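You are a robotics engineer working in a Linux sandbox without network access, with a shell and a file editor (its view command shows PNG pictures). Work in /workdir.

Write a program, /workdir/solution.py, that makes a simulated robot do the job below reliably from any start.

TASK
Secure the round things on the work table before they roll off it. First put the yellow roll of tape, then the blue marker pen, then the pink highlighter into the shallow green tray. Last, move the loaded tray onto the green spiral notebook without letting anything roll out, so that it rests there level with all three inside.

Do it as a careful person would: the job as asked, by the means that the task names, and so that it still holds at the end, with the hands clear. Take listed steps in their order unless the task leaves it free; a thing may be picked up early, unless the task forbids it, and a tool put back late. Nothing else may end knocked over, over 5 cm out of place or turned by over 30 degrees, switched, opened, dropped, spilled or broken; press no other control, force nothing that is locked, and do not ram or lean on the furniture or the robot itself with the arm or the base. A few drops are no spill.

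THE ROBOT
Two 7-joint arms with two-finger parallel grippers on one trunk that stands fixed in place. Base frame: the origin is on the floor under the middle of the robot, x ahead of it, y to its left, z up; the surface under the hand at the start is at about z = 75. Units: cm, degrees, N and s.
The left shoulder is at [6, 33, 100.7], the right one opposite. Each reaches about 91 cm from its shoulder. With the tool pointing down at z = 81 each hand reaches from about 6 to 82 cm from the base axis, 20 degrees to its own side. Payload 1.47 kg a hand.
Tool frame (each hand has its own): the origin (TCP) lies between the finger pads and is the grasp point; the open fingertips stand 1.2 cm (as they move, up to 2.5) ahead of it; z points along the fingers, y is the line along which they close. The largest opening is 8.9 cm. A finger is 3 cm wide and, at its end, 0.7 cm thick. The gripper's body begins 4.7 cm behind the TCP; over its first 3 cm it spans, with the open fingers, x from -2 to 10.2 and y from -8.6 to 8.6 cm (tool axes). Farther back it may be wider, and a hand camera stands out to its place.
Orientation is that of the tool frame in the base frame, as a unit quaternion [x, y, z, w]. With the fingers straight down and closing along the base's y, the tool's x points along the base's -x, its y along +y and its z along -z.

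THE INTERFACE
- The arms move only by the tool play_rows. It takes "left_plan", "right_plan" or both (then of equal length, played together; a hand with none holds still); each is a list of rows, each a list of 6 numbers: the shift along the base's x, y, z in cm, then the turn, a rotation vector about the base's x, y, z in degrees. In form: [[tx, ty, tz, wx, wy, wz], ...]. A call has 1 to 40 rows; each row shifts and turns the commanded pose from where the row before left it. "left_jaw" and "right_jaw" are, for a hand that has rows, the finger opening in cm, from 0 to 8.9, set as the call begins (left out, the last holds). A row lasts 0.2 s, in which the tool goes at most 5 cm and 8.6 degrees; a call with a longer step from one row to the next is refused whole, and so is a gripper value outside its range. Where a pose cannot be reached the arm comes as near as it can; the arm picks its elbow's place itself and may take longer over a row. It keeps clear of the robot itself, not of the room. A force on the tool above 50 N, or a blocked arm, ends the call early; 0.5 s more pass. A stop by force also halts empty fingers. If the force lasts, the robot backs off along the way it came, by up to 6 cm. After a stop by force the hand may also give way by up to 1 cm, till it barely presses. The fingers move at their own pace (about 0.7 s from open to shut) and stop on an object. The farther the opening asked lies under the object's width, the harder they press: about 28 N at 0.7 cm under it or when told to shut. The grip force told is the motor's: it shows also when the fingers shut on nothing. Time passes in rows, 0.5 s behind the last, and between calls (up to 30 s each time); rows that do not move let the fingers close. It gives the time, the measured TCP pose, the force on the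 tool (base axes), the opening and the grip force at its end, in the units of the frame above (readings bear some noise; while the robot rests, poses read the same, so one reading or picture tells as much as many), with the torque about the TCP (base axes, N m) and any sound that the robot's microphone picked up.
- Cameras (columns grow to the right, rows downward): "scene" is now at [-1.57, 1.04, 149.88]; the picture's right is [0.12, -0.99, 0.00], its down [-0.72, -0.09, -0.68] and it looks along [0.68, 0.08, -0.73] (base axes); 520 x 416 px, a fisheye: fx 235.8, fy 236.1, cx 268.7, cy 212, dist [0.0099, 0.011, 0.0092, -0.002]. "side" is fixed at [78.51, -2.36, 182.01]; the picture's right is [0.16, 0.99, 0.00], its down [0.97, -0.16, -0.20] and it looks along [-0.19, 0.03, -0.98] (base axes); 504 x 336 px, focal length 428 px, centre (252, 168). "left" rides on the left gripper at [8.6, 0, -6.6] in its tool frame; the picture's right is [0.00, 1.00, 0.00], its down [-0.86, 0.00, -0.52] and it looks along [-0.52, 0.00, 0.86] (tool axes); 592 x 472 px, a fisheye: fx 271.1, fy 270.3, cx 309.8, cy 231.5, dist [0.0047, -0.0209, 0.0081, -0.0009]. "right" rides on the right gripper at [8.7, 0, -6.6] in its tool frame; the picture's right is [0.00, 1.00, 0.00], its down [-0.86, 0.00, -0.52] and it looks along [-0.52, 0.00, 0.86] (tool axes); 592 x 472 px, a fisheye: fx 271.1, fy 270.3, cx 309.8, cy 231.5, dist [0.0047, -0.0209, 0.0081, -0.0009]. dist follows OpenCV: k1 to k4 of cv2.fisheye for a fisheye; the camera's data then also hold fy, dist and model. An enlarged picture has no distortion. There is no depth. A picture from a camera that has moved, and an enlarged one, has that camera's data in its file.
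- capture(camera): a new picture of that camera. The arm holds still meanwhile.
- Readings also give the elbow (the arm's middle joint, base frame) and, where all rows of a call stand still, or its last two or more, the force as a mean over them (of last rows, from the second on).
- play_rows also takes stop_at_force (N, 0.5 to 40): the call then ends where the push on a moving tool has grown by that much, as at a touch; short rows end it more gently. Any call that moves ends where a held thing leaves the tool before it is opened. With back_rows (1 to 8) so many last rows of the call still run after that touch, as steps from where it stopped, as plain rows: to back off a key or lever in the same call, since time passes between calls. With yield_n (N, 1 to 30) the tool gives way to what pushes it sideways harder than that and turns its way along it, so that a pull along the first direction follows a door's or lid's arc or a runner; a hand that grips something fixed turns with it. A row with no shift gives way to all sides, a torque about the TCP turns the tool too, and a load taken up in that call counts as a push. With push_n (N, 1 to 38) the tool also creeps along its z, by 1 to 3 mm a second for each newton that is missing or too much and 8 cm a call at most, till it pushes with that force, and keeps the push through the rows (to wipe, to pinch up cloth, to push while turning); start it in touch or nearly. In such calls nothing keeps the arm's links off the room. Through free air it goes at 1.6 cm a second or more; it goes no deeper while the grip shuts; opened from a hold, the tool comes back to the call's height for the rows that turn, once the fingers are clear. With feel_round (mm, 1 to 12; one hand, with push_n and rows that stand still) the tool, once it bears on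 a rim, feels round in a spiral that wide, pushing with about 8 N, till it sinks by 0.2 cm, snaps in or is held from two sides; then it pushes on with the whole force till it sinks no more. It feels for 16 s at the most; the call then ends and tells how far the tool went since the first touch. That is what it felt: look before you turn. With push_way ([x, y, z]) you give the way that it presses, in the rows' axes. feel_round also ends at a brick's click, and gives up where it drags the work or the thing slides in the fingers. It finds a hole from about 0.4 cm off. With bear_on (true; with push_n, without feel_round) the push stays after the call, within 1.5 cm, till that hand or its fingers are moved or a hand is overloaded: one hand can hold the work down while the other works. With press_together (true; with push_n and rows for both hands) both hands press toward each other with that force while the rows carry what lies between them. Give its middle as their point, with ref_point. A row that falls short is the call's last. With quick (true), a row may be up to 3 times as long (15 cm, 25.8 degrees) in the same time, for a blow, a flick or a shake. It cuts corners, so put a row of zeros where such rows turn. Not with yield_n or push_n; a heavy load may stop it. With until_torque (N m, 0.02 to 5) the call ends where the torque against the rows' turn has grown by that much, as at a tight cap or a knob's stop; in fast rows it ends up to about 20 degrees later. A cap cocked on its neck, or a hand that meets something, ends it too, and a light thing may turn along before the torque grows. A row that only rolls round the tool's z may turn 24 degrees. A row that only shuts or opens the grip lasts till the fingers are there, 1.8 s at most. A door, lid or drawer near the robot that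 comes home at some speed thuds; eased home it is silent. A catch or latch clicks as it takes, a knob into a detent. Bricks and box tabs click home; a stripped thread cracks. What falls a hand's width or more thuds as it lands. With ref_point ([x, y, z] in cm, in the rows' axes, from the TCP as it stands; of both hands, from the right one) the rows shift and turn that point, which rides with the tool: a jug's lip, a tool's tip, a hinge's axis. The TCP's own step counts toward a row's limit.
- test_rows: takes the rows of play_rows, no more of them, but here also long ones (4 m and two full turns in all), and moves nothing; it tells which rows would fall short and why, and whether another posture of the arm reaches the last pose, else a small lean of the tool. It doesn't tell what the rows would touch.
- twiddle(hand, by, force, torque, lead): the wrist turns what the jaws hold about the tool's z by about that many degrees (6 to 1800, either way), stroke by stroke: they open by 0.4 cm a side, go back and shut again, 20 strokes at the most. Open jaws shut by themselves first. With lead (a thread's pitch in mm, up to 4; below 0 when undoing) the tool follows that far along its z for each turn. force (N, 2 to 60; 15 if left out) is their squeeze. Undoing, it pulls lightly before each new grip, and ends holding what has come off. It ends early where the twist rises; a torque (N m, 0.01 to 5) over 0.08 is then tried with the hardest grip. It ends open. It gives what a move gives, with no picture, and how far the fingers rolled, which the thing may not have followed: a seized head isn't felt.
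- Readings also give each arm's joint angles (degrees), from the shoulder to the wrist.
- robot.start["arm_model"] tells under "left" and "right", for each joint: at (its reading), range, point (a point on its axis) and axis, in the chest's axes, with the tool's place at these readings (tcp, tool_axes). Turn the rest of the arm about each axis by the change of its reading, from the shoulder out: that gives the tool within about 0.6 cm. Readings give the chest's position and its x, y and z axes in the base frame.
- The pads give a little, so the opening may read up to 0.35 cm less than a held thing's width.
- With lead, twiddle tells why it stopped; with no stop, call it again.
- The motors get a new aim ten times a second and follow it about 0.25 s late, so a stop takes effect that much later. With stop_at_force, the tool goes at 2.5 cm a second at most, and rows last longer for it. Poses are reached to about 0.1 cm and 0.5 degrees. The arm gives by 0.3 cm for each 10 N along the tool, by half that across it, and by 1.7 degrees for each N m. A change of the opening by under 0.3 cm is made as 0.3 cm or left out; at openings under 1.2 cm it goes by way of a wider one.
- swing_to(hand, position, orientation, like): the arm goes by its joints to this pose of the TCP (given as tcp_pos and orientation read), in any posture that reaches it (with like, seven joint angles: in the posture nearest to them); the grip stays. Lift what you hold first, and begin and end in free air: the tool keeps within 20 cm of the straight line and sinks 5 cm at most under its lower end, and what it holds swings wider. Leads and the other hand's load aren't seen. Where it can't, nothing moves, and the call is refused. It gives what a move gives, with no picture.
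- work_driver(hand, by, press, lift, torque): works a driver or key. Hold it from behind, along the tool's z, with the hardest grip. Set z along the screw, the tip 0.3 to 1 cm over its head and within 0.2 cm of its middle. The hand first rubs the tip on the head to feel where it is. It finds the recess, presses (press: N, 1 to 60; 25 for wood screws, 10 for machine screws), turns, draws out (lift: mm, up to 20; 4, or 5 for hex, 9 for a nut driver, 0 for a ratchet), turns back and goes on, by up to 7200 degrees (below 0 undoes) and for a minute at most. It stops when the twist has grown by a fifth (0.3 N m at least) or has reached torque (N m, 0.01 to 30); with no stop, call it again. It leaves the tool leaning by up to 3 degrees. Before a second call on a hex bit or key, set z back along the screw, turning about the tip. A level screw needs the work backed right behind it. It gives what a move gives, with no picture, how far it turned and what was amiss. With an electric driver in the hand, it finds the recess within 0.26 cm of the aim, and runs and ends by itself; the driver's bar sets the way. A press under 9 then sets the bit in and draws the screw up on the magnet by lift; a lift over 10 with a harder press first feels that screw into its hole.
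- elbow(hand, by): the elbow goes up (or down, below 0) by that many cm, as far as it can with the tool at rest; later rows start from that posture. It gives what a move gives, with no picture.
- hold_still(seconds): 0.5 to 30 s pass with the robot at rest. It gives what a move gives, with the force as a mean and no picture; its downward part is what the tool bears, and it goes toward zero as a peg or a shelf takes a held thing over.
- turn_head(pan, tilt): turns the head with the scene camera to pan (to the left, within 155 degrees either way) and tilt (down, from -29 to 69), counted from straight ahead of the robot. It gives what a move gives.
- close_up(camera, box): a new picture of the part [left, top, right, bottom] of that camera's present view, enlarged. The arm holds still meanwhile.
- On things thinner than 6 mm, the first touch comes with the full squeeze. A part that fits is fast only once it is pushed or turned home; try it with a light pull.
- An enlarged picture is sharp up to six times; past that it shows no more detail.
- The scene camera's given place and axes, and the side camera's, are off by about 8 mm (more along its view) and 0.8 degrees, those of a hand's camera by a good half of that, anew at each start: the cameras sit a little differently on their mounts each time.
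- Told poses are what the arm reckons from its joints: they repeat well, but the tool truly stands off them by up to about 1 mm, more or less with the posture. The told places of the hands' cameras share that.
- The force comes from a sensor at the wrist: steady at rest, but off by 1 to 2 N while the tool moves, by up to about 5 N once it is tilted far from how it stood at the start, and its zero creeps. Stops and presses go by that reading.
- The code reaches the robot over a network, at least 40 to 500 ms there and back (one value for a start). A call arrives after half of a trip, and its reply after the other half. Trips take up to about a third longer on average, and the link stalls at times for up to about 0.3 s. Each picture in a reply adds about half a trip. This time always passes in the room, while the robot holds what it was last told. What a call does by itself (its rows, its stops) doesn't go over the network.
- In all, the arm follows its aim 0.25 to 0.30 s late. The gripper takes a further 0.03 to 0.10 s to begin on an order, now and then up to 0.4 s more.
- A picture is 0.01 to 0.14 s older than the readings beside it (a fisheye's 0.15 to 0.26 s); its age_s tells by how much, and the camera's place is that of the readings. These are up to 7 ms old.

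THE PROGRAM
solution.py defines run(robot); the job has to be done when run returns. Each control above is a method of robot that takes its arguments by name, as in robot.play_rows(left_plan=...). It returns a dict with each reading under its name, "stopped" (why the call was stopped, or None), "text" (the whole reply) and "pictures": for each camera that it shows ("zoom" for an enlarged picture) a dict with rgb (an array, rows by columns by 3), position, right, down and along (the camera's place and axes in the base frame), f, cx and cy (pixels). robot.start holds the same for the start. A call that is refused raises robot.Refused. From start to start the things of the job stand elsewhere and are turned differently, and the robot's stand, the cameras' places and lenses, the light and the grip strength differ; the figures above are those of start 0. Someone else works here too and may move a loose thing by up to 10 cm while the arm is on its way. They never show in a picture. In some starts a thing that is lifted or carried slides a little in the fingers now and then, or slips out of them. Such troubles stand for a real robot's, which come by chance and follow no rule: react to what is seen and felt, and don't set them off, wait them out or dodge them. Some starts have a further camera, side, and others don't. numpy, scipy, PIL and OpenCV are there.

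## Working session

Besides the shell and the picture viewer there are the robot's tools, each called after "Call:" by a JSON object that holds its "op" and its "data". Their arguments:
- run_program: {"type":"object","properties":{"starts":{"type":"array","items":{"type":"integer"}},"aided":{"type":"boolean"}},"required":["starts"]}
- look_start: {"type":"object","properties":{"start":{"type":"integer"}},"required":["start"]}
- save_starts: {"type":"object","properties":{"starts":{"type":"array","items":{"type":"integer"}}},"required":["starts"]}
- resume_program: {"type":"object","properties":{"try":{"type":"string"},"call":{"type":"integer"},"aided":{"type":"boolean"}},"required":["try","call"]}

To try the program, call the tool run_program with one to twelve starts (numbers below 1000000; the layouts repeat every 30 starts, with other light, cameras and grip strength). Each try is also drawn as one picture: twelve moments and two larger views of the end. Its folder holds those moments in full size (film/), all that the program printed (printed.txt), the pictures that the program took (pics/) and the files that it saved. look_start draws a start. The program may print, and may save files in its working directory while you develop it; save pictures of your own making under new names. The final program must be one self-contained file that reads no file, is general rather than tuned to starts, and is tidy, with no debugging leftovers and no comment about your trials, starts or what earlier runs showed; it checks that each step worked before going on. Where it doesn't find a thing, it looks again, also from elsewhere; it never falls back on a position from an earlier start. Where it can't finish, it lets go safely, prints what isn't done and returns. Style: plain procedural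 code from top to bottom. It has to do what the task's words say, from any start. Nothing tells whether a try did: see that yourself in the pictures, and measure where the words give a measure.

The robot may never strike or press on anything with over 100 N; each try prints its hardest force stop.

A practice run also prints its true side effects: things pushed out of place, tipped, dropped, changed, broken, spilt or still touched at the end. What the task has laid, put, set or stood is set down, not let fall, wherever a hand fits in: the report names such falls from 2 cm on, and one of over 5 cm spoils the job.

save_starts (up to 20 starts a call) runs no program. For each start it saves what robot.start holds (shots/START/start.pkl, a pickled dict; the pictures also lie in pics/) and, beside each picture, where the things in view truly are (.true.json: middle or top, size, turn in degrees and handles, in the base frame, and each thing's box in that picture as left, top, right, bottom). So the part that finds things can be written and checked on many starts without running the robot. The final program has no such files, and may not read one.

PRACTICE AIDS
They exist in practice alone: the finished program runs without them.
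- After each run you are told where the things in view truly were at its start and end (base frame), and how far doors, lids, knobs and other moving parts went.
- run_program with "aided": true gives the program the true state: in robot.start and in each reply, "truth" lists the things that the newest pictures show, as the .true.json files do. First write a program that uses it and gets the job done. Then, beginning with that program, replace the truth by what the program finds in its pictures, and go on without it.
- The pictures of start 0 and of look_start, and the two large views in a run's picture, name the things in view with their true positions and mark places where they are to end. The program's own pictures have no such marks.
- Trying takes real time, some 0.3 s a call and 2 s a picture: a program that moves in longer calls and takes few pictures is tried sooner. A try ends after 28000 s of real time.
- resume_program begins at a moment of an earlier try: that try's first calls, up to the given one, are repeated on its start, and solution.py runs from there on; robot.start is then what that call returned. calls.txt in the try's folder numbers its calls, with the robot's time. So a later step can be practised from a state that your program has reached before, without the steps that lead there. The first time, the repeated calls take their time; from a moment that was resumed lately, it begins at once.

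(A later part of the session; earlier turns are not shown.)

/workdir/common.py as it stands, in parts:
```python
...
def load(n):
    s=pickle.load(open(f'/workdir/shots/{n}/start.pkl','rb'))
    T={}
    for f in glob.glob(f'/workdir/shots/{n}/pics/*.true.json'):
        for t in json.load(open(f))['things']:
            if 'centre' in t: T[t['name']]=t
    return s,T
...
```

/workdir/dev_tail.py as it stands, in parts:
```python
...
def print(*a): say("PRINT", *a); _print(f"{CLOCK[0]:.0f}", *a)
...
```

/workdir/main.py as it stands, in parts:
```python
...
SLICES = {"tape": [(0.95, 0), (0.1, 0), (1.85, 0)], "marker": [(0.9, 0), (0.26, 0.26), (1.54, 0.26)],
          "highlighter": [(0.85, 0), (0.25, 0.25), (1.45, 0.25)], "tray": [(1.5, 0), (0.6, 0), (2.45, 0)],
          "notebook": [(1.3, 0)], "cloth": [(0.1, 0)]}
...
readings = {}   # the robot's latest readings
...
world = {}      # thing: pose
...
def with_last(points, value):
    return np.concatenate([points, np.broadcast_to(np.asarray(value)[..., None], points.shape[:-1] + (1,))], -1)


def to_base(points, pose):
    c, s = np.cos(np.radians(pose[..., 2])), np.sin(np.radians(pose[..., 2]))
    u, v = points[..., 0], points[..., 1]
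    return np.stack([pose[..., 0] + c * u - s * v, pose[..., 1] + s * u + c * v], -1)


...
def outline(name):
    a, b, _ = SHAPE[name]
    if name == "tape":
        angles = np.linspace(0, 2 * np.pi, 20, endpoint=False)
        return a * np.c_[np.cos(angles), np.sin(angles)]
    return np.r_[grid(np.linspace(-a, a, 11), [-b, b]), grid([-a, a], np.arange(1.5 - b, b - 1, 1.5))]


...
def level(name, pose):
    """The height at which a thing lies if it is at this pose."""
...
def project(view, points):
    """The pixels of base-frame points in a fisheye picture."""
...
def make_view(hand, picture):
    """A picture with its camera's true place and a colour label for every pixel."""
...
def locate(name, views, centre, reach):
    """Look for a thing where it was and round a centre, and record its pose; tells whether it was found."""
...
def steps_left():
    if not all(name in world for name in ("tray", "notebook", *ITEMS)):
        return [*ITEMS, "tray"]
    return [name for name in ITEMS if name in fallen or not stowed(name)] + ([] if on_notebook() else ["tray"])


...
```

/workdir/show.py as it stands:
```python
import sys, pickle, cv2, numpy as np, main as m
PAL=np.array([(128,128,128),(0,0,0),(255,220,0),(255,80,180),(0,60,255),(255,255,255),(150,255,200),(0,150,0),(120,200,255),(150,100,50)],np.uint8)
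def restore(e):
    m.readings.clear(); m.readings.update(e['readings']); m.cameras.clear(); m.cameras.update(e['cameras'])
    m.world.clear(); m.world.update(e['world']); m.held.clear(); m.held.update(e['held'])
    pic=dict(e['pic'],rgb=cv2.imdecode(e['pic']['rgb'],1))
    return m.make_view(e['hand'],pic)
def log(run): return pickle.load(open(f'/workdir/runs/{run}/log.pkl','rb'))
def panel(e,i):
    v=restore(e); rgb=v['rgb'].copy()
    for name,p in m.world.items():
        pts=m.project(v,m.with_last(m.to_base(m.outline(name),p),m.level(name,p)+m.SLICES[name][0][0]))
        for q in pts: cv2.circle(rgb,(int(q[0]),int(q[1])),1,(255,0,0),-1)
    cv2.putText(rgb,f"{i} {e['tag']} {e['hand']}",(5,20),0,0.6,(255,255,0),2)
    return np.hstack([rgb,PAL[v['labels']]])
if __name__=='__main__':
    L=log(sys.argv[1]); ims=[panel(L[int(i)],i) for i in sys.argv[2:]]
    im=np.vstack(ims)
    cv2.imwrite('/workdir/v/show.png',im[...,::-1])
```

View /workdir/runs/032_start155/film.png

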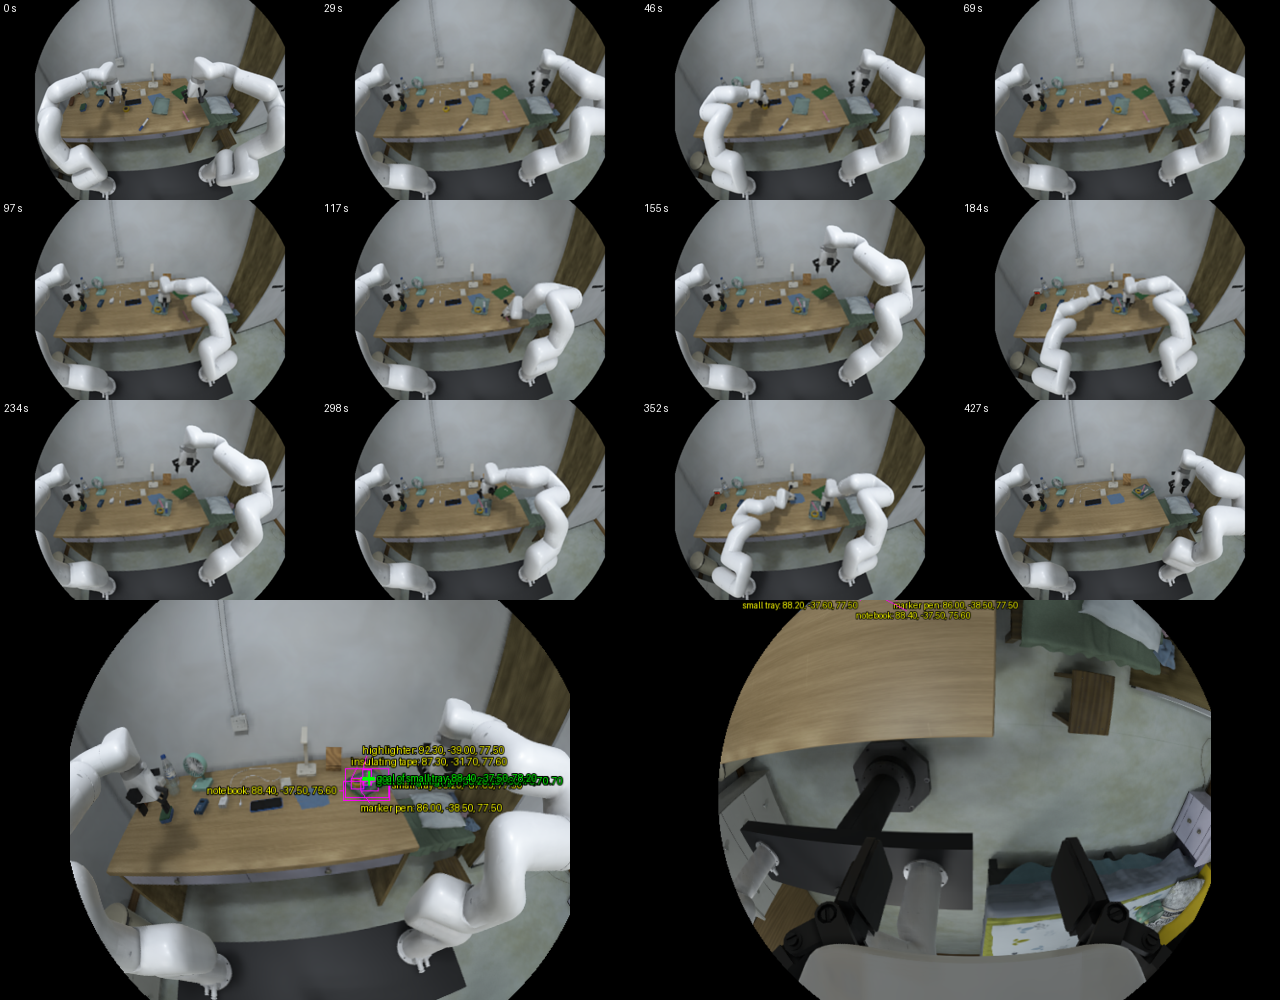

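Call:
{"op": "run_program", "data": {"starts": [160,161,162,163,164,165,166,167,168,169]}}

```text
start 160: the program ran to its end; ended at 618 s after 347 calls; force stops 0; side effects: none; picture: runs/033_start160/film.png
truly, at the start (base frame, cm): insulating tape middle [39.5, 28.1, 75.9], turned 113.0 degrees; small tray top [42.3, 7.4, 75.4], turned 177.0 degrees; marker pen middle [45.5, 19.5, 75.9], turned -11.0 degrees; highlighter middle [44.4, -24.4, 75.8], turned 161.0 degrees; small tray middle [42.3, 7.4, 76.2], turned 177.0 degrees; notebook middle [73.8, -45.3, 75.6], turned -172.0 degrees; table phone plug middle [67.5, 23.5, 75.3], turned -87.0 degrees; blue phone middle [65.0, 10.0, 75.4], turned 4.0 degrees; white charger middle [68.0, 32.8, 76.3], turned -95.0 degrees; table wide usb plug middle [72.5, 32.4, 76.4], turned -95.0 degrees; screen cloth middle [66.7, -13.8, 75.1], its own corners [[72.2, -4.3, 75.1], [58.2, -8.3, 75.1], [61.5, -22.4, 75.1], [75.4, -18.5, 75.1]], 100% lying open; power bank button middle [64.1, 45.8, 78.0], slid to -0.0 (shut 0.0, open 0.1); power bank middle [66.8, 45.3, 76.5], turned -100.0 degrees; empty cable box middle [77.8, -0.2, 76.3], turned -176.0 degrees; table charging cable middle [87.9, 19.8, 75.2]; lamp head middle [85.5, -11.6, 100.7], turned to -0.4 degrees (shut -20.0, open 50.0)
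truly, at the end (base frame, cm): insulating tape middle [75.2, -39.6, 77.6], turned 46.0 degrees; small tray top [73.8, -45.5, 76.7], turned 98.0 degrees; marker pen middle [70.3, -46.1, 77.6], turned -72.0 degrees; highlighter middle [76.3, -48.6, 77.5], turned 128.0 degrees; small tray middle [73.8, -45.5, 77.5], turned 98.0 degrees; notebook middle [73.8, -45.3, 75.6], turned -172.0 degrees; power bank middle [66.8, 45.3, 76.5], turned -100.0 degrees; white charger middle [68.0, 32.8, 76.3], turned -95.0 degrees; sponge middle [64.0, 66.0, 76.6]; table wide usb plug middle [72.5, 32.4, 76.4], turned -95.0 degrees; fan rotor middle [87.0, 50.0, 90.0], turned to 0.0 degrees (shut 0.0, open 360.0); table phone plug middle [67.5, 23.5, 75.3], turned -87.0 degrees
truly, parts that move: power bank button slides from 0 (shut) to 1 (open) mm: -0 at the start, -0 to -0 on the way, -0 at the end; lamp head turns from -20 (shut) to 50 (open) degrees: -0.4 at the start, -0.4 to -0.4 on the way, -0.4 at the end; gadget drawer slides from 0 (shut) to 328 (open) mm: 0 at the start, 0 to 0 on the way, 0 at the end; table socket switch turns from -5 (shut) to 5 (open) degrees: 5 at the start, 5 to 5 on the way, 5 at the end; lamp button slides from 0 (shut) to 2 (open) mm: -0 at the start, -0 to -0 on the way, -0 at the end; blue phone power key slides from 0 (shut) to 1 (open) mm: -0 at the start, -0 to -0 on the way, -0 at the end; stationery drawer slides from 0 (shut) to 328 (open) mm: 0 at the start, 0 to 0 on the way, 0 at the end; fan rotor turns from 0 (shut) to 360 (open) degrees: 0 at the start, 0 to 0 on the way, 0 at the end
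Looking again: the fingers did not close on the tape.
Looking again: the fingers did not close on the tape.
Looking again: the fingers did not close on the tape.
Looking again: the fingers did not close on the tape.
Looking again: the fingers did not close on the tape.
Looking again: the fingers did not close on the tape.
Looking again: the fingers did not close on the tape.
Looking again: the fingers did not close on the tape.
Looking again: the fingers did not close on the tape.
Looking again: the fingers did not close on the tape.
Looking again: the fingers did not close on the tape.
Looking again: the fingers did not close on the tape.
Looking again: the fingers did not close on the tape.
Not done: the tape into the tray, the marker into the tray, the tray onto the notebook

start 161: the program ran to its end; ended at 303 s after 158 calls; force stops 0; side effects: none; picture: runs/033_start161/film.png
truly, at the start (base frame, cm): insulating tape middle [41.2, 2.4, 75.9], turned 126.0 degrees; small tray top [56.5, -5.6, 75.5], turned -90.0 degrees; marker pen middle [62.7, 32.2, 75.9], turned 8.0 degrees; highlighter middle [44.6, -12.5, 75.8], turned -92.0 degrees; small tray middle [56.5, -5.6, 76.3], turned -90.0 degrees; notebook middle [62.4, -31.9, 75.6], turned -62.0 degrees; blue phone middle [70.0, 15.0, 75.4], turned 4.0 degrees; table phone plug middle [72.5, 28.5, 75.3], turned -87.0 degrees; white charger middle [73.0, 37.8, 76.3], turned -95.0 degrees; screen cloth middle [71.7, -8.8, 75.1], its own corners [[77.2, 0.7, 75.1], [63.2, -3.3, 75.0], [66.5, -17.4, 75.1], [80.4, -13.5, 75.1]], 100% lying open
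truly, at the end (base frame, cm): insulating tape middle [65.6, -27.8, 77.6], turned 33.0 degrees; small tray top [62.7, -32.1, 76.7], turned -152.0 degrees; marker pen middle [63.8, -34.9, 77.6], turned -161.0 degrees; highlighter middle [59.4, -32.2, 77.5], turned 178.0 degrees; small tray middle [62.7, -32.1, 77.5], turned -152.0 degrees; notebook middle [62.4, -31.9, 75.6], turned -62.0 degrees; power bank middle [71.8, 50.3, 76.5], turned -100.0 degrees; white charger middle [73.0, 37.8, 76.3], turned -95.0 degrees; table wide usb plug middle [77.5, 37.4, 76.4], turned -95.0 degrees; table phone plug middle [72.5, 28.5, 75.3], turned -87.0 degrees
truly, parts that move: lamp head turns from -20 (shut) to 50 (open) degrees: -0.4 at the start, -0.4 to -0.4 on the way, -0.4 at the end; gadget drawer slides from 0 (shut) to 328 (open) mm: 0 at the start, 0 to 0 on the way, 0 at the end; lamp button slides from 0 (shut) to 2 (open) mm: -0 at the start, -0 to -0 on the way, -0 at the end; blue phone power key slides from 0 (shut) to 1 (open) mm: -0 at the start, -0 to -0 on the way, -0 at the end; stationery drawer slides from 0 (shut) to 328 (open) mm: 0 at the start, 0 to 0 on the way, 0 at the end; power bank button slides from 0 (shut) to 1 (open) mm: -0 at the start, -0 to -0 on the way, -0 at the end
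Looking again: the tray slipped out of the fingers.
Done: the tray rests on the notebook with the tape, the marker and the highlighter in it.

start 162: the program ran to its end; ended at 362 s after 157 calls; force stops 0; side effects: none; picture: runs/033_start162/film.png
truly, at the start (base frame, cm): insulating tape middle [57.1, 20.7, 75.9], turned 87.0 degrees; small tray top [69.9, 0.0, 75.5], turned 74.0 degrees; marker pen middle [56.3, 33.1, 75.9], turned 177.0 degrees; highlighter middle [49.3, -28.5, 75.8], turned -139.0 degrees; small tray middle [69.9, 0.0, 76.3], turned 74.0 degrees; notebook middle [81.2, -27.0, 75.6], turned -6.0 degrees; blue phone middle [80.0, 20.0, 75.4], turned 4.0 degrees; table phone plug middle [82.5, 33.5, 75.3], turned -87.0 degrees
truly, at the end (base frame, cm): insulating tape middle [79.5, -21.9, 77.6], turned 64.0 degrees; small tray top [81.5, -26.9, 76.7], turned 83.0 degrees; marker pen middle [86.0, -27.3, 77.7], turned -107.0 degrees; highlighter middle [80.2, -29.0, 77.5], turned -126.0 degrees; small tray middle [81.5, -26.9, 77.5], turned 83.0 degrees; notebook middle [81.2, -27.0, 75.6], turned -6.0 degrees
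truly, parts that move: gadget drawer slides from 0 (shut) to 328 (open) mm: 0 at the start, 0 to 0 on the way, 0 at the end; lamp head turns from -20 (shut) to 50 (open) degrees: -0.4 at the start, -0.4 to -0.4 on the way, -0.4 at the end; lamp button slides from 0 (shut) to 2 (open) mm: -0 at the start, -0 to -0 on the way, -0 at the end; power bank button slides from 0 (shut) to 1 (open) mm: -0 at the start, -0 to -0 on the way, -0 at the end; blue phone power key slides from 0 (shut) to 1 (open) mm: -0 at the start, -0 to -0 on the way, -0 at the end; stationery drawer slides from 0 (shut) to 328 (open) mm: 0 at the start, 0 to 0 on the way, 0 at the end
Looking again: the tape has moved.
Done: the tray rests on the notebook with the tape, the marker and the highlighter in it.

start 163: the program ran to its end; ended at 201 s after 103 calls; force stops 0; side effects: none; picture: runs/033_start163/film.png
truly, at the start (base frame, cm): insulating tape middle [57.3, 33.4, 75.9], turned 119.0 degrees; small tray top [53.7, -2.1, 75.4], turned -124.0 degrees; marker pen middle [65.0, 25.7, 75.9], turned -88.0 degrees; highlighter middle [53.0, -27.5, 75.8], turned 132.0 degrees; small tray middle [53.7, -2.1, 76.2], turned -124.0 degrees; notebook middle [71.3, -37.6, 75.6], turned -15.0 degrees; blue phone middle [75.0, 15.0, 75.4], turned 4.0 degrees; gadget drawer middle [58.7, -10.5, 62.3], slid to 0.0 (shut 0.0, open 32.8); screen cloth middle [76.7, -8.8, 75.1], its own corners [[82.2, 0.7, 75.1], [68.2, -3.3, 75.1], [71.5, -17.4, 75.1], [85.4, -13.5, 75.1]], 100% lying open
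truly, at the end (base frame, cm): insulating tape middle [70.4, -32.1, 77.6], turned 104.0 degrees; small tray top [71.7, -37.6, 76.7], turned -105.0 degrees; marker pen middle [74.9, -38.4, 77.6], turned -115.0 degrees; highlighter middle [69.7, -39.4, 77.5], turned -134.0 degrees; small tray middle [71.7, -37.6, 77.5], turned -105.0 degrees; notebook middle [71.3, -37.6, 75.6], turned -15.0 degrees; power bank middle [76.8, 50.3, 76.5], turned -100.0 degrees; white charger middle [78.0, 37.8, 76.3], turned -95.0 degrees
truly, parts that move: gadget drawer slides from 0 (shut) to 328 (open) mm: 0 at the start, 0 to 0 on the way, 0 at the end; lamp head turns from -20 (shut) to 50 (open) degrees: -0.4 at the start, -0.4 to -0.4 on the way, -0.4 at the end; blue phone power key slides from 0 (shut) to 1 (open) mm: -0 at the start, -0 to -0 on the way, -0 at the end; stationery drawer slides from 0 (shut) to 328 (open) mm: 0 at the start, 0 to 0 on the way, 0 at the end; power bank button slides from 0 (shut) to 1 (open) mm: -0 at the start, -0 to -0 on the way, -0 at the end
Done: the tray rests on the notebook with the tape, the marker and the highlighter in it.

start 164: the program ran to its end; ended at 272 s after 140 calls; force stops 0; side effects: none; picture: runs/033_start164/film.png
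truly, at the start (base frame, cm): insulating tape middle [49.7, 12.3, 75.9], turned -100.0 degrees; small tray top [72.0, 3.8, 75.5], turned -92.0 degrees; marker pen middle [48.8, 35.1, 75.9], turned -141.0 degrees; highlighter middle [49.3, -7.2, 75.8], turned -165.0 degrees; small tray middle [72.0, 3.8, 76.3], turned -92.0 degrees; notebook middle [68.0, -27.1, 75.6], turned -90.0 degrees; gadget drawer middle [63.7, -0.5, 62.3], slid to 0.0 (shut 0.0, open 32.8); screen cloth middle [81.7, 1.2, 75.1], its own corners [[87.2, 10.7, 75.1], [73.6, 6.8, 75.0], [76.5, -7.4, 75.1], [90.4, -3.4, 75.1]], 100% lying open
truly, at the end (base frame, cm): insulating tape middle [72.9, -25.0, 77.6], turned -164.0 degrees; small tray top [68.3, -27.3, 76.7], turned 180.0 degrees; marker pen middle [68.2, -30.6, 77.6], turned 171.0 degrees; highlighter middle [65.2, -27.7, 77.5], turned 167.0 degrees; small tray middle [68.3, -27.3, 77.5], turned 180.0 degrees; notebook middle [68.0, -27.1, 75.6], turned -90.0 degrees
truly, parts that move: gadget drawer slides from 0 (shut) to 328 (open) mm: 0 at the start, 0 to 0 on the way, 0 at the end; lamp head turns from -20 (shut) to 50 (open) degrees: -0.4 at the start, -0.4 to -0.4 on the way, -0.4 at the end; lamp button slides from 0 (shut) to 2 (open) mm: -0 at the start, -0 to -0 on the way, -0 at the end; blue phone power key slides from 0 (shut) to 1 (open) mm: -0 at the start, -0 to -0 on the way, -0 at the end; power bank button slides from 0 (shut) to 1 (open) mm: -0 at the start, -0 to -0 on the way, -0 at the end; stationery drawer slides from 0 (shut) to 328 (open) mm: 0 at the start, 0 to 0 on the way, 0 at the end
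Done: the tray rests on the notebook with the tape, the marker and the highlighter in it.

start 165: the program ran to its end; ended at 191 s after 103 calls; force stops 0; side effects: none; picture: runs/033_start165/film.png
truly, at the start (base frame, cm): insulating tape middle [63.1, 15.1, 75.9], turned -161.0 degrees; small tray top [65.4, -2.6, 75.4], turned -74.0 degrees; marker pen middle [52.1, 26.6, 75.9], turned 11.0 degrees; highlighter middle [47.1, -4.4, 75.8], turned 110.0 degrees; small tray middle [65.4, -2.6, 76.2], turned -74.0 degrees; notebook middle [83.2, -35.4, 75.6], turned 175.0 degrees; stationery drawer middle [63.8, 65.4, 62.3], slid to 0.0 (shut 0.0, open 32.8); sponge middle [79.0, 76.0, 76.6]
truly, at the end (base frame, cm): insulating tape middle [81.1, -30.9, 77.6], turned 180.0 degrees; small tray top [82.9, -35.8, 76.7], turned -95.0 degrees; marker pen middle [85.8, -36.2, 77.6], turned -104.0 degrees; highlighter middle [80.6, -38.9, 77.5], turned 56.0 degrees; small tray middle [82.9, -35.8, 77.5], turned -95.0 degrees; notebook middle [83.2, -35.4, 75.6], turned 175.0 degrees
truly, parts that move: stationery drawer slides from 0 (shut) to 328 (open) mm: 0 at the start, 0 to 0 on the way, 0 at the end; gadget drawer slides from 0 (shut) to 328 (open) mm: 0 at the start, 0 to 0 on the way, 0 at the end; lamp head turns from -20 (shut) to 50 (open) degrees: -0.4 at the start, -0.4 to -0.4 on the way, -0.4 at the end; blue phone power key slides from 0 (shut) to 1 (open) mm: -0 at the start, -0 to -0 on the way, -0 at the end; power bank button slides from 0 (shut) to 1 (open) mm: -0 at the start, -0 to -0 on the way, -0 at the end; lamp button slides from 0 (shut) to 2 (open) mm: -0 at the start, -0 to -0 on the way,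 -0 at the end
Done: the tray rests on the notebook with the tape, the marker and the highlighter in it.

start 166: the program ran to its end; ended at 272 s after 137 calls; force stops 0; side effects: none; picture: runs/033_start166/film.png
truly, at the start (base frame, cm): insulating tape middle [38.8, 10.6, 75.9], turned 20.0 degrees; small tray top [63.7, -1.5, 75.5], turned -117.0 degrees; marker pen middle [53.2, 36.0, 75.9], turned 50.0 degrees; highlighter middle [46.2, -13.9, 75.8], turned 101.0 degrees; small tray middle [63.7, -1.5, 76.3], turned -117.0 degrees; notebook middle [64.7, -24.6, 75.6], turned -99.0 degrees; screen cloth middle [71.7, 1.2, 75.1], its own corners [[77.1, 10.7, 75.1], [63.6, 6.8, 75.0], [66.5, -7.4, 75.0], [80.4, -3.4, 75.1]], 100% lying open; gadget drawer middle [53.7, -0.5, 62.3], slid to 0.0 (shut 0.0, open 32.8); lamp head middle [90.5, 3.4, 100.7], turned to -0.4 degrees (shut -20.0, open 50.0); blue phone middle [70.0, 25.0, 75.4], turned 4.0 degrees
truly, at the end (base frame, cm): insulating tape middle [69.1, -26.7, 77.6], turned -128.0 degrees; small tray top [64.9, -24.9, 76.7], turned 171.0 degrees; marker pen middle [63.4, -28.5, 77.6], turned -26.0 degrees; highlighter middle [62.0, -22.6, 77.5], turned 125.0 degrees; small tray middle [64.9, -24.9, 77.5], turned 171.0 degrees; notebook middle [64.7, -24.6, 75.6], turned -99.0 degrees; white charger middle [73.0, 47.8, 76.3], turned -95.0 degrees; table phone plug middle [72.5, 38.5, 75.3], turned -87.0 degrees; power bank middle [71.8, 60.3, 76.5], turned -100.0 degrees; table wide usb plug middle [77.5, 47.4, 76.4], turned -95.0 degrees; blue phone middle [70.0, 25.0, 75.4], turned 4.0 degrees
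truly, parts that move: gadget drawer slides from 0 (shut) to 328 (open) mm: 0 at the start, 0 to 0 on the way, 0 at the end; lamp head turns from -20 (shut) to 50 (open) degrees: -0.4 at the start, -0.4 to -0.4 on the way, -0.4 at the end; lamp button slides from 0 (shut) to 2 (open) mm: -0 at the start, -0 to -0 on the way, -0 at the end; blue phone power key slides from 0 (shut) to 1 (open) mm: -0 at the start, -0 to -0 on the way, -0 at the end; power bank button slides from 0 (shut) to 1 (open) mm: -0 at the start, -0 to -0 on the way, -0 at the end; stationery drawer slides from 0 (shut) to 328 (open) mm: 0 at the start, 0 to 0 on the way, 0 at the end
Done: the tray rests on the notebook with the tape, the marker and the highlighter in it.

start 167: the program ran to its end; ended at 321 s after 138 calls; force stops 0; side effects: none; picture: runs/033_start167/film.png
truly, at the start (base frame, cm): insulating tape middle [41.9, 29.6, 75.9], turned 33.0 degrees; small tray top [58.2, -5.7, 75.5], turned 97.0 degrees; marker pen middle [55.8, 45.4, 75.9], turned 142.0 degrees; highlighter middle [40.5, -8.4, 75.8], turned 168.0 degrees; small tray middle [58.2, -5.7, 76.3], turned 97.0 degrees; notebook middle [41.3, -32.9, 75.6], turned -180.0 degrees; blue phone middle [70.0, 20.0, 75.4], turned 4.0 degrees; table phone plug middle [72.5, 33.5, 75.3], turned -87.0 degrees; white charger middle [73.0, 42.8, 76.3], turned -95.0 degrees; screen cloth middle [71.7, -3.8, 75.1], its own corners [[77.2, 5.7, 75.1], [63.5, 1.8, 75.0], [66.5, -12.4, 75.1], [80.4, -8.5, 75.1]], 100% lying open; table wide usb plug middle [77.5, 42.4, 76.4], turned -95.0 degrees; empty cable box middle [82.8, 9.8, 76.3], turned -176.0 degrees
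truly, at the end (base frame, cm): insulating tape middle [38.2, -27.9, 77.6], turned 50.0 degrees; small tray top [40.8, -32.8, 76.7], turned 91.0 degrees; marker pen middle [44.4, -32.9, 77.6], turned 80.0 degrees; highlighter middle [39.4, -35.7, 77.5], turned -119.0 degrees; small tray middle [40.8, -32.8, 77.5], turned 91.0 degrees; notebook middle [41.3, -32.9, 75.6], turned -180.0 degrees; white charger middle [73.0, 42.8, 76.3], turned -95.0 degrees; power bank middle [71.8, 55.3, 76.5], turned -100.0 degrees; table phone plug middle [72.5, 33.5, 75.3], turned -87.0 degrees; table wide usb plug middle [77.5, 42.4, 76.4], turned -95.0 degrees
truly, parts that move: lamp head turns from -20 (shut) to 50 (open) degrees: -0.4 at the start, -0.4 to -0.4 on the way, -0.4 at the end; gadget drawer slides from 0 (shut) to 328 (open) mm: 0 at the start, 0 to 0 on the way, 0 at the end; lamp button slides from 0 (shut) to 2 (open) mm: -0 at the start, -0 to -0 on the way, -0 at the end; blue phone power key slides from 0 (shut) to 1 (open) mm: -0 at the start, -0 to -0 on the way, -0 at the end; stationery drawer slides from 0 (shut) to 328 (open) mm: 0 at the start, 0 to 0 on the way, 0 at the end; power bank button slides from 0 (shut) to 1 (open) mm: -0 at the start, -0 to -0 on the way, -0 at the end; fan rotor turns from 0 (shut) to 360 (open) degrees: 0 at the start, 0 to 0 on the way, 0 at the end
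Done: the tray rests on the notebook with the tape, the marker and the highlighter in it.

start 168: the program ran to its end; ended at 366 s after 198 calls; force stops 0; side effects: none; picture: runs/033_start168/film.png
truly, at the start (base frame, cm): insulating tape middle [41.7, 33.6, 75.9], turned 69.0 degrees; small tray top [57.0, -1.0, 75.5], turned -158.0 degrees; marker pen middle [58.4, 42.2, 75.9], turned 147.0 degrees; highlighter middle [47.2, 18.9, 75.8], turned -10.0 degrees; small tray middle [57.0, -1.0, 76.3], turned -158.0 degrees; notebook middle [60.5, -26.0, 75.6], turned -134.0 degrees; screen cloth middle [71.7, -3.8, 75.1], its own corners [[77.2, 5.7, 75.1], [63.6, 1.8, 75.0], [66.5, -12.4, 75.1], [80.4, -8.4, 75.1]], 100% lying open
truly, at the end (base frame, cm): insulating tape middle [58.6, -21.2, 77.6], turned -63.0 degrees; small tray top [60.4, -26.3, 76.7], turned 136.0 degrees; marker pen middle [58.2, -28.7, 77.6], turned 146.0 degrees; highlighter middle [63.5, -27.1, 77.5], turned -14.0 degrees; small tray middle [60.4, -26.3, 77.5], turned 136.0 degrees; notebook middle [60.5, -26.0, 75.6], turned -134.0 degrees; power bank button middle [69.1, 55.8, 78.0], slid to -0.0 (shut 0.0, open 0.1); white charger middle [73.0, 42.8, 76.3], turned -95.0 degrees; power bank middle [71.7, 55.3, 76.5], turned -100.0 degrees; table phone plug middle [72.5, 33.6, 75.3], turned -87.0 degrees; table wide usb plug middle [77.5, 42.4, 76.4], turned -95.0 degrees
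truly, parts that move: lamp head turns from -20 (shut) to 50 (open) degrees: -0.4 at the start, -0.4 to -0.4 on the way, -0.4 at the end; gadget drawer slides from 0 (shut) to 328 (open) mm: 0 at the start, 0 to 0 on the way, 0 at the end; lamp button slides from 0 (shut) to 2 (open) mm: -0 at the start, -0 to -0 on the way, -0 at the end; blue phone power key slides from 0 (shut) to 1 (open) mm: -0 at the start, -0 to -0 on the way, -0 at the end; stationery drawer slides from 0 (shut) to 328 (open) mm: 0 at the start, 0 to 0 on the way, 0 at the end; power bank button slides from 0 (shut) to 1 (open) mm: -0 at the start, -0 to -0 on the way, -0 at the end; fan rotor turns from 0 (shut) to 360 (open) degrees: 0 at the start, 0 to 0 on the way, 0 at the end
Looking again: the tape does not settle over the tray.
Looking again: the highlighter has moved.
Done: the tray rests on the notebook with the tape, the marker and the highlighter in it.

start 169: the program ran to its end; ended at 319 s after 161 calls; force stops 0; side effects: none; picture: runs/033_start169/film.png
truly, at the start (base frame, cm): insulating tape middle [58.8, 16.0, 75.9], turned -48.0 degrees; small tray top [64.6, -7.5, 75.5], turned 0.0 degrees; marker pen middle [62.3, 46.3, 75.9], turned 139.0 degrees; highlighter middle [47.5, 9.0, 75.8], turned -36.0 degrees; small tray middle [64.6, -7.5, 76.3], turned 0.0 degrees; notebook middle [52.9, -33.2, 75.6], turned -47.0 degrees; table phone plug middle [77.5, 33.5, 75.3], turned -87.0 degrees; blue phone middle [75.0, 20.0, 75.4], turned 4.0 degrees; white charger middle [78.0, 42.8, 76.3], turned -95.0 degrees; table wide usb plug middle [82.5, 42.4, 76.4], turned -95.0 degrees; power bank middle [76.8, 55.3, 76.5], turned -100.0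 degrees; gadget drawer middle [58.7, -5.5, 62.3], slid to 0.0 (shut 0.0, open 32.8); screen cloth middle [76.7, -3.8, 75.1], its own corners [[82.2, 5.7, 75.1], [68.2, 1.7, 75.2], [71.5, -12.4, 75.0], [85.4, -8.5, 75.1]], 100% lying open
truly, at the end (base frame, cm): insulating tape middle [47.7, -36.1, 77.6], turned 9.0 degrees; small tray top [53.0, -33.4, 76.7], turned 43.0 degrees; marker pen middle [56.5, -36.8, 77.7], turned -132.0 degrees; highlighter middle [54.3, -30.1, 77.5], turned 73.0 degrees; small tray middle [53.0, -33.4, 77.5], turned 43.0 degrees; notebook middle [52.9, -33.2, 75.6], turned -47.0 degrees; power bank middle [76.8, 55.3, 76.5], turned -100.0 degrees; white charger middle [78.0, 42.8, 76.3], turned -95.0 degrees
truly, parts that move: gadget drawer slides from 0 (shut) to 328 (open) mm: 0 at the start, 0 to 0 on the way, 0 at the end; lamp head turns from -20 (shut) to 50 (open) degrees: -0.4 at the start, -0.4 to -0.4 on the way, -0.4 at the end; lamp button slides from 0 (shut) to 2 (open) mm: -0 at the start, -0 to -0 on the way, -0 at the end; blue phone power key slides from 0 (shut) to 1 (open) mm: -0 at the start, -0 to -0 on the way, -0 at the end; power bank button slides from 0 (shut) to 1 (open) mm: -0 at the start, -0 to -0 on the way, -0 at the end; stationery drawer slides from 0 (shut) to 328 (open) mm: 0 at the start, 0 to 0 on the way, 0 at the end
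Looking again: the tray slipped out of the fingers.
Done: the tray rests on the notebook with the tape, the marker and the highlighter in it.
```

```bash
cd /workdir && ls runs/033_start160/pics | grep png | tr '\n' ' '; grep -n capture runs/033_start160/calls.txt | head -40 | tr '\n' ';'; cat runs/033_start160/pics/$(ls runs/033_start160/pics | grep json | sed -n 12p)
```

```text
000_left.png 000_right.png 000_scene.png 000_side.png 005_left.png 007_left.png 010_right.png 012_right.png 013_left.png 014_right.png 018_left.png 021_left.png 024_left.png 034_left.png 044_left.png 047_left.png 050_left.png 060_left.png 070_left.png 074_right.png 078_right.png 088_right.png 098_right.png 100_right.png 103_right.png 106_right.png 116_left.png 125_right.png 127_right.png 141_left.png 142_right.png 146_right.png 148_right.png 150_right.png 164_left.png 165_right.png 168_right.png 170_right.png 173_right.png 175_right.png 188_left.png 189_right.png 193_right.png 195_right.png 208_left.png 209_right.png 213_right.png 215_right.png 217_right.png 230_left.png 231_right.png 235_right.png 237_right.png 250_left.png 251_right.png 254_right.png 256_right.png 269_left.png 270_right.png 274_right.png 276_right.png 278_right.png 280_right.png 293_left.png 294_right.png 297_right.png 299_right.png 301_right.png 314_left.png 315_right.png 318_right.png 321_right.png 323_right.png 335_left.png 336_right.png 340_right.png 342_right.png 354_left.png 355_right.png 359_right.png 361_right.png 363_right.png 375_left.png 376_right.png 380_right.png 382_right.png 4:4 10.1 s capture;6:6 12.0 s capture;8:8 14.2 s capture;10:10 16.3 s capture;11:11 16.6 s capture;12:12 16.8 s capture;15:15 25.6 s capture;17:17 28.3 s capture;20:20 30.4 s capture;28:28 44.7 s capture;36:36 58.9 s capture;38:38 62.2 s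 capture;41:41 64.7 s capture;49:49 78.4 s capture;57:57 91.9 s capture;60:60 99.2 s capture;63:63 102.0 s capture;71:71 117.1 s capture;79:79 130.5 s capture;81:81 135.1 s capture;83:83 139.2 s capture;86:86 142.6 s capture;94:94 165.3 s capture;101:101 180.8 s capture;103:103 183.8 s capture;115:115 205.8 s capture;116:116 206.0 s capture;119:119 215.5 s capture;121:121 217.3 s capture;123:123 220.2 s capture;135:135 242.5 s capture;136:136 242.7 s capture;139:139 252.0 s capture;141:141 253.7 s capture;143:143 255.6 s capture;145:145 258.5 s capture;157:157 280.3 s capture;158:158 280.5 s capture;161:161 289.8 s capture;163:163 292.7 s capture;{"position": [40.78, 27.63, 95.91], "right": [-0.1508, -0.9885, 0.0019], "down": [-0.9206, 0.1411, 0.3643], "along": [-0.3604, 0.0531, -0.9313], "f": 271.1, "cx": 309.8, "cy": 231.5, "fy": 270.3, "dist": [0.0047, -0.0209, 0.0081, -0.0009], "model": "fisheye", "age_s": 0.193}
```

View /workdir/runs/033_start160/film.png

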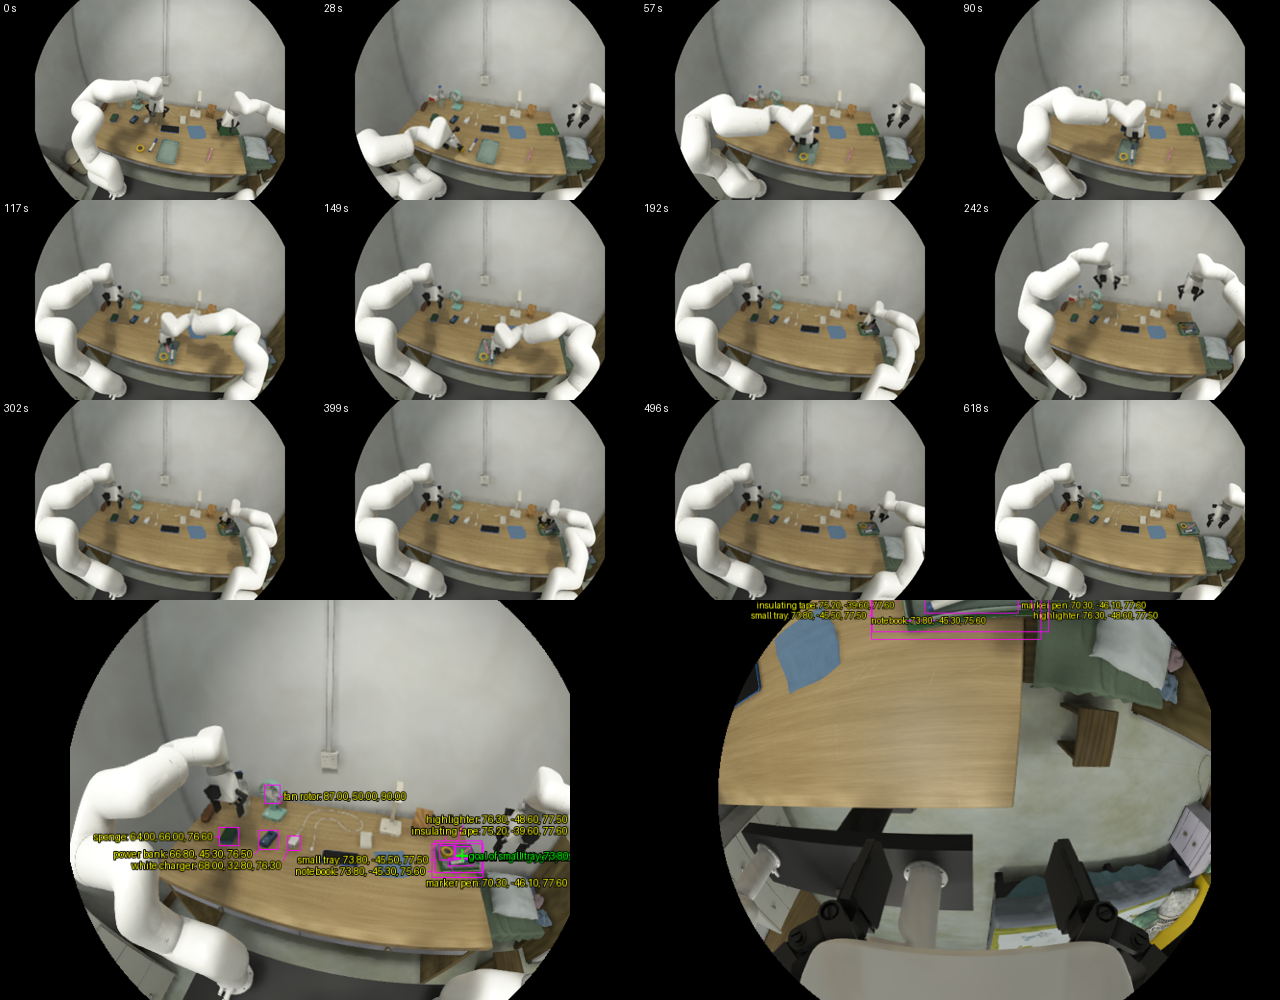

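```bash
cd /workdir && python3 - <<'E'
import cv2,numpy as np
P='runs/033_start160/pics/'
ims=[cv2.imread(P+n+'.png') for n in ['103_right','116_left','125_right','127_right','142_right','146_right']]
cv2.imwrite('v/a.png',np.vstack([np.hstack(ims[:3]),np.hstack(ims[3:])]))
E
sed -n 92,112p runs/033_start160/calls.txt
```

```text
92 162.0 s play_rows
93 165.2 s play_rows
94 165.3 s capture
95 169.3 s play_rows
96 170.9 s play_rows
97 172.7 s play_rows
98 174.5 s play_rows
99 177.7 s play_rows
100 180.8 s play_rows
101 180.8 s capture
102 183.7 s play_rows
103 183.8 s capture
104 184.1 s test_rows
105 186.8 s play_rows
106 188.0 s play_rows
107 192.3 s play_rows
108 193.5 s play_rows
109 195.3 s play_rows
110 196.9 s play_rows
111 198.6 s play_rows
112 200.4 s play_rows
```

View /workdir/v/a.png

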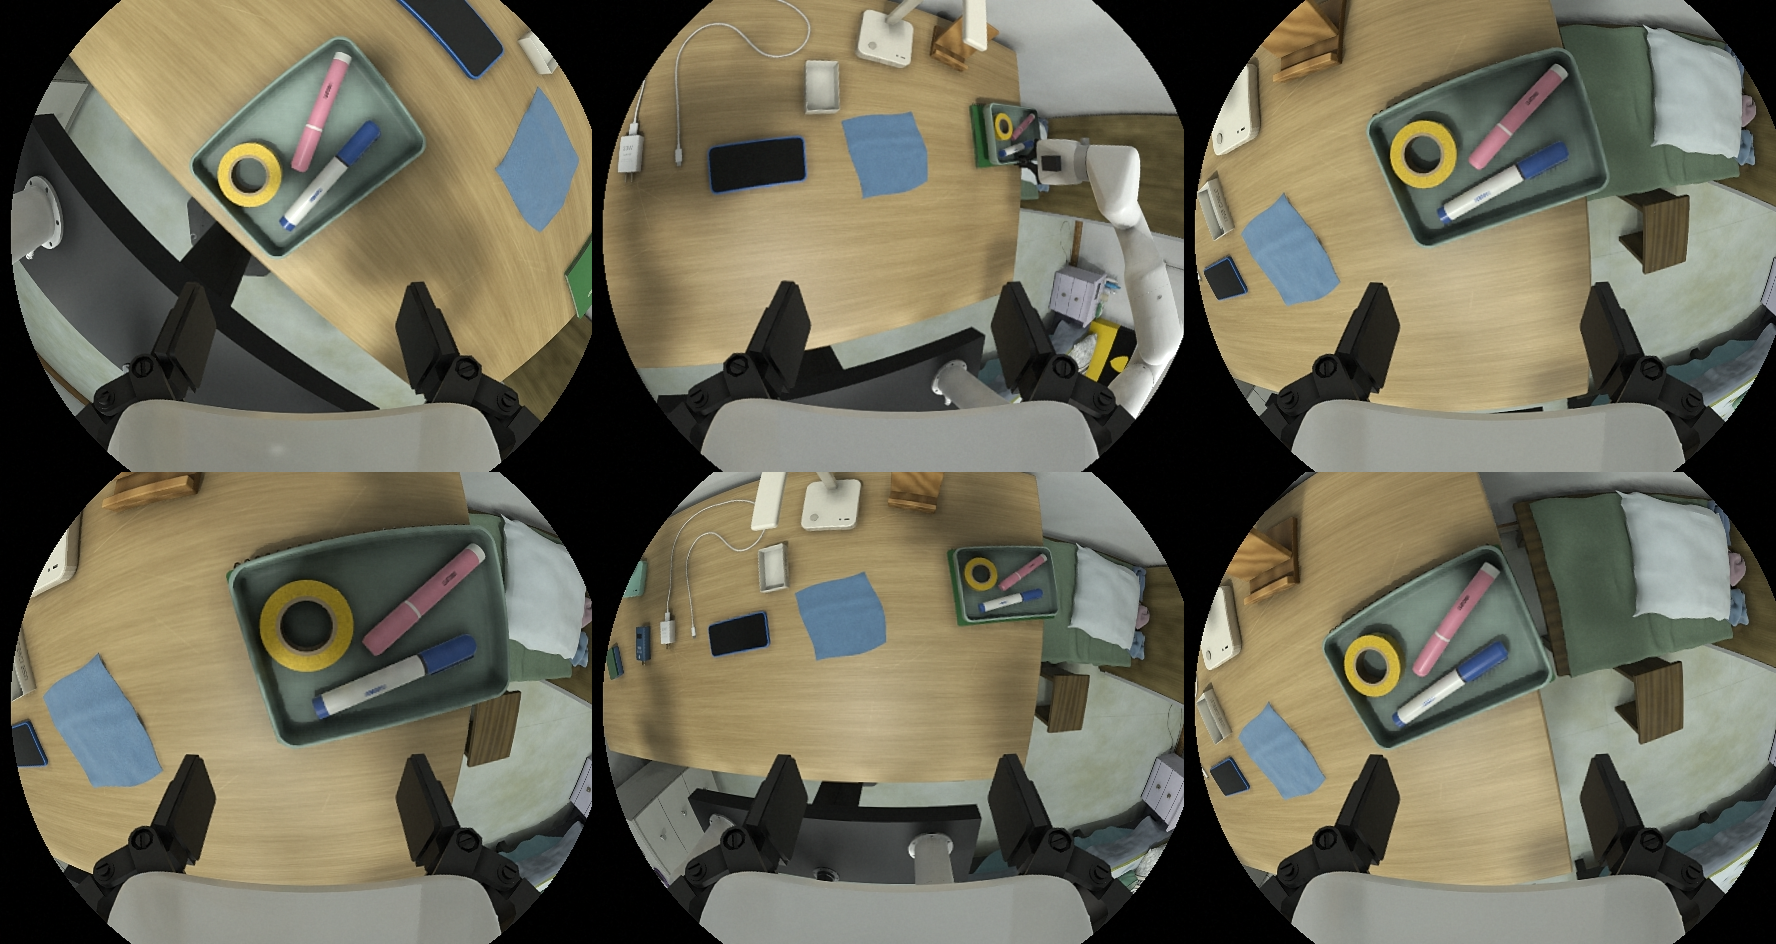

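```bash
cd /workdir && cat > replay.py <<'E'
"""Rebuild views of an unaided run from its pics folder."""
import json, glob, os, cv2, numpy as np, main as m
from scipy.spatial.transform import Rotation as R
from show import PAL
np.set_printoptions(precision=2, suppress=True, linewidth=200)
A = np.radians(31.2)
CT = np.array([[0, 1, 0], [-np.cos(A), 0, -np.sin(A)], [-np.sin(A), 0, np.cos(A)]]).T
def pic(run, name, opening=8.88):
    P = f'/workdir/runs/{run}/pics/{name}'
    p = json.load(open(P + '.json')); p = {k: np.array(v) if isinstance(v, list) else v for k, v in p.items()}
    p['rgb'] = cv2.imread(P + '.png')[..., ::-1].copy()
    hand = name.split('_')[1]
    rot = R.from_matrix(np.array([p['right'], p['down'], p['along']]).T @ CT.T)
    m.readings.update({hand + '_orientation': rot.as_quat(), hand + '_tcp_pos': p['position'] - rot.apply(m.CAMERA), hand + '_gripper_width': opening})
    return p
def names(run):
    return [os.path.basename(f)[:-4] for f in sorted(glob.glob(f'/workdir/runs/{run}/pics/*.png')) if not os.path.basename(f).startswith('000')]
def calibrate(run):
    N = names(run)
    class Robot:
        def capture(self, camera): return {'pictures': {camera: pic(run, N.pop(0))}}
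    mv = m.move; m.move = lambda *a, **k: None
    for h in m.HANDS: m.calibrate(Robot(), h)
    m.move = mv
def view(run, name, opening=8.88):
    return m.make_view(name.split('_')[1], pic(run, name, opening))
def panel(v, tag=''):
    rgb = v['rgb'].copy(); lab = PAL[v['labels']].copy()
    for name, p in m.world.items():
        for q in m.project(v, m.with_last(m.to_base(m.outline(name), p), m.level(name, p) + m.SLICES[name][0][0])):
            for im in (rgb, lab): cv2.circle(im, (int(q[0]), int(q[1])), 1, (255, 0, 0), -1)
    cv2.putText(rgb, tag, (5, 20), 0, 0.6, (255, 255, 0), 2)
    return np.hstack([rgb, lab])[..., ::-1]
E
python3 - <<'E'
from replay import *
run='033_start160'; calibrate(run); print(m.cameras)
truth=dict(notebook=[73.8,-45.3,-82],tray=[73.8,-45.5,98],tape=[75.2,-39.6,0],marker=[70.3,-46.1,-72],highlighter=[76.3,-48.6,128])
ims=[]
for n in ['125_right','142_right','146_right']:
    m.world.clear(); m.world.update({k:np.array(v,float) for k,v in truth.items()})
    v=view(run,n)
    for k in ['tray','tape','marker','highlighter','notebook']:
        print(n,k,m.locate(k,[v],m.world[k],14),m.world[k], m.world[k]-truth[k])
    print(m.steps_left())
    ims.append(panel(v,n))
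cv2.imwrite('v/a.png',np.vstack(ims))
E
```

```text
{'left': {'error': array([ 0.27,  0.06, -0.51]), 'white': array([-0.02, -0.03], dtype=float32), 'wood': array([ 0.13, -0.28], dtype=float32)}, 'right': {'error': array([ 0.33,  0.24, -0.51]), 'white': array([-0.03, -0.04], dtype=float32), 'wood': array([ 0.12, -0.26], dtype=float32)}}
125_right tray True [ 74.46 -49.41  98.29] [ 0.66 -3.91  0.29]
125_right tape True [ 74.73 -39.67   0.29] [-0.47 -0.07  0.29]
125_right marker True [ 70.68 -46.01 -71.27] [0.38 0.09 0.73]
125_right highlighter True [ 76.29 -48.48 128.54] [-0.01  0.12  0.54]
125_right notebook False [ 73.8 -45.3 -82. ] [0. 0. 0.]
['tape', 'marker', 'tray']
142_right tray True [ 74.7  -49.13  99.27] [ 0.9  -3.63  1.27]
142_right tape True [ 75.03 -39.32   1.27] [-0.17  0.28  1.27]
142_right marker True [ 70.72 -45.62 -71.22] [0.42 0.48 0.78]
142_right highlighter True [ 76.48 -48.26 128.54] [0.18 0.34 0.54]
142_right notebook True [ 74.09 -45.15 -81.44] [0.29 0.15 0.56]
['tape', 'marker', 'tray']
146_right tray True [ 73.89 -45.76  98.88] [ 0.09 -0.26  0.88]
146_right tape True [ 74.72 -39.43   0.88] [-0.48  0.17  0.88]
146_right marker True [ 70.47 -46.07 -71.27] [0.17 0.03 0.73]
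146_right highlighter True [ 76.15 -48.45 128.47] [-0.15  0.15  0.47]
146_right notebook False [ 73.8 -45.3 -82. ] [0. 0. 0.]
[]
```

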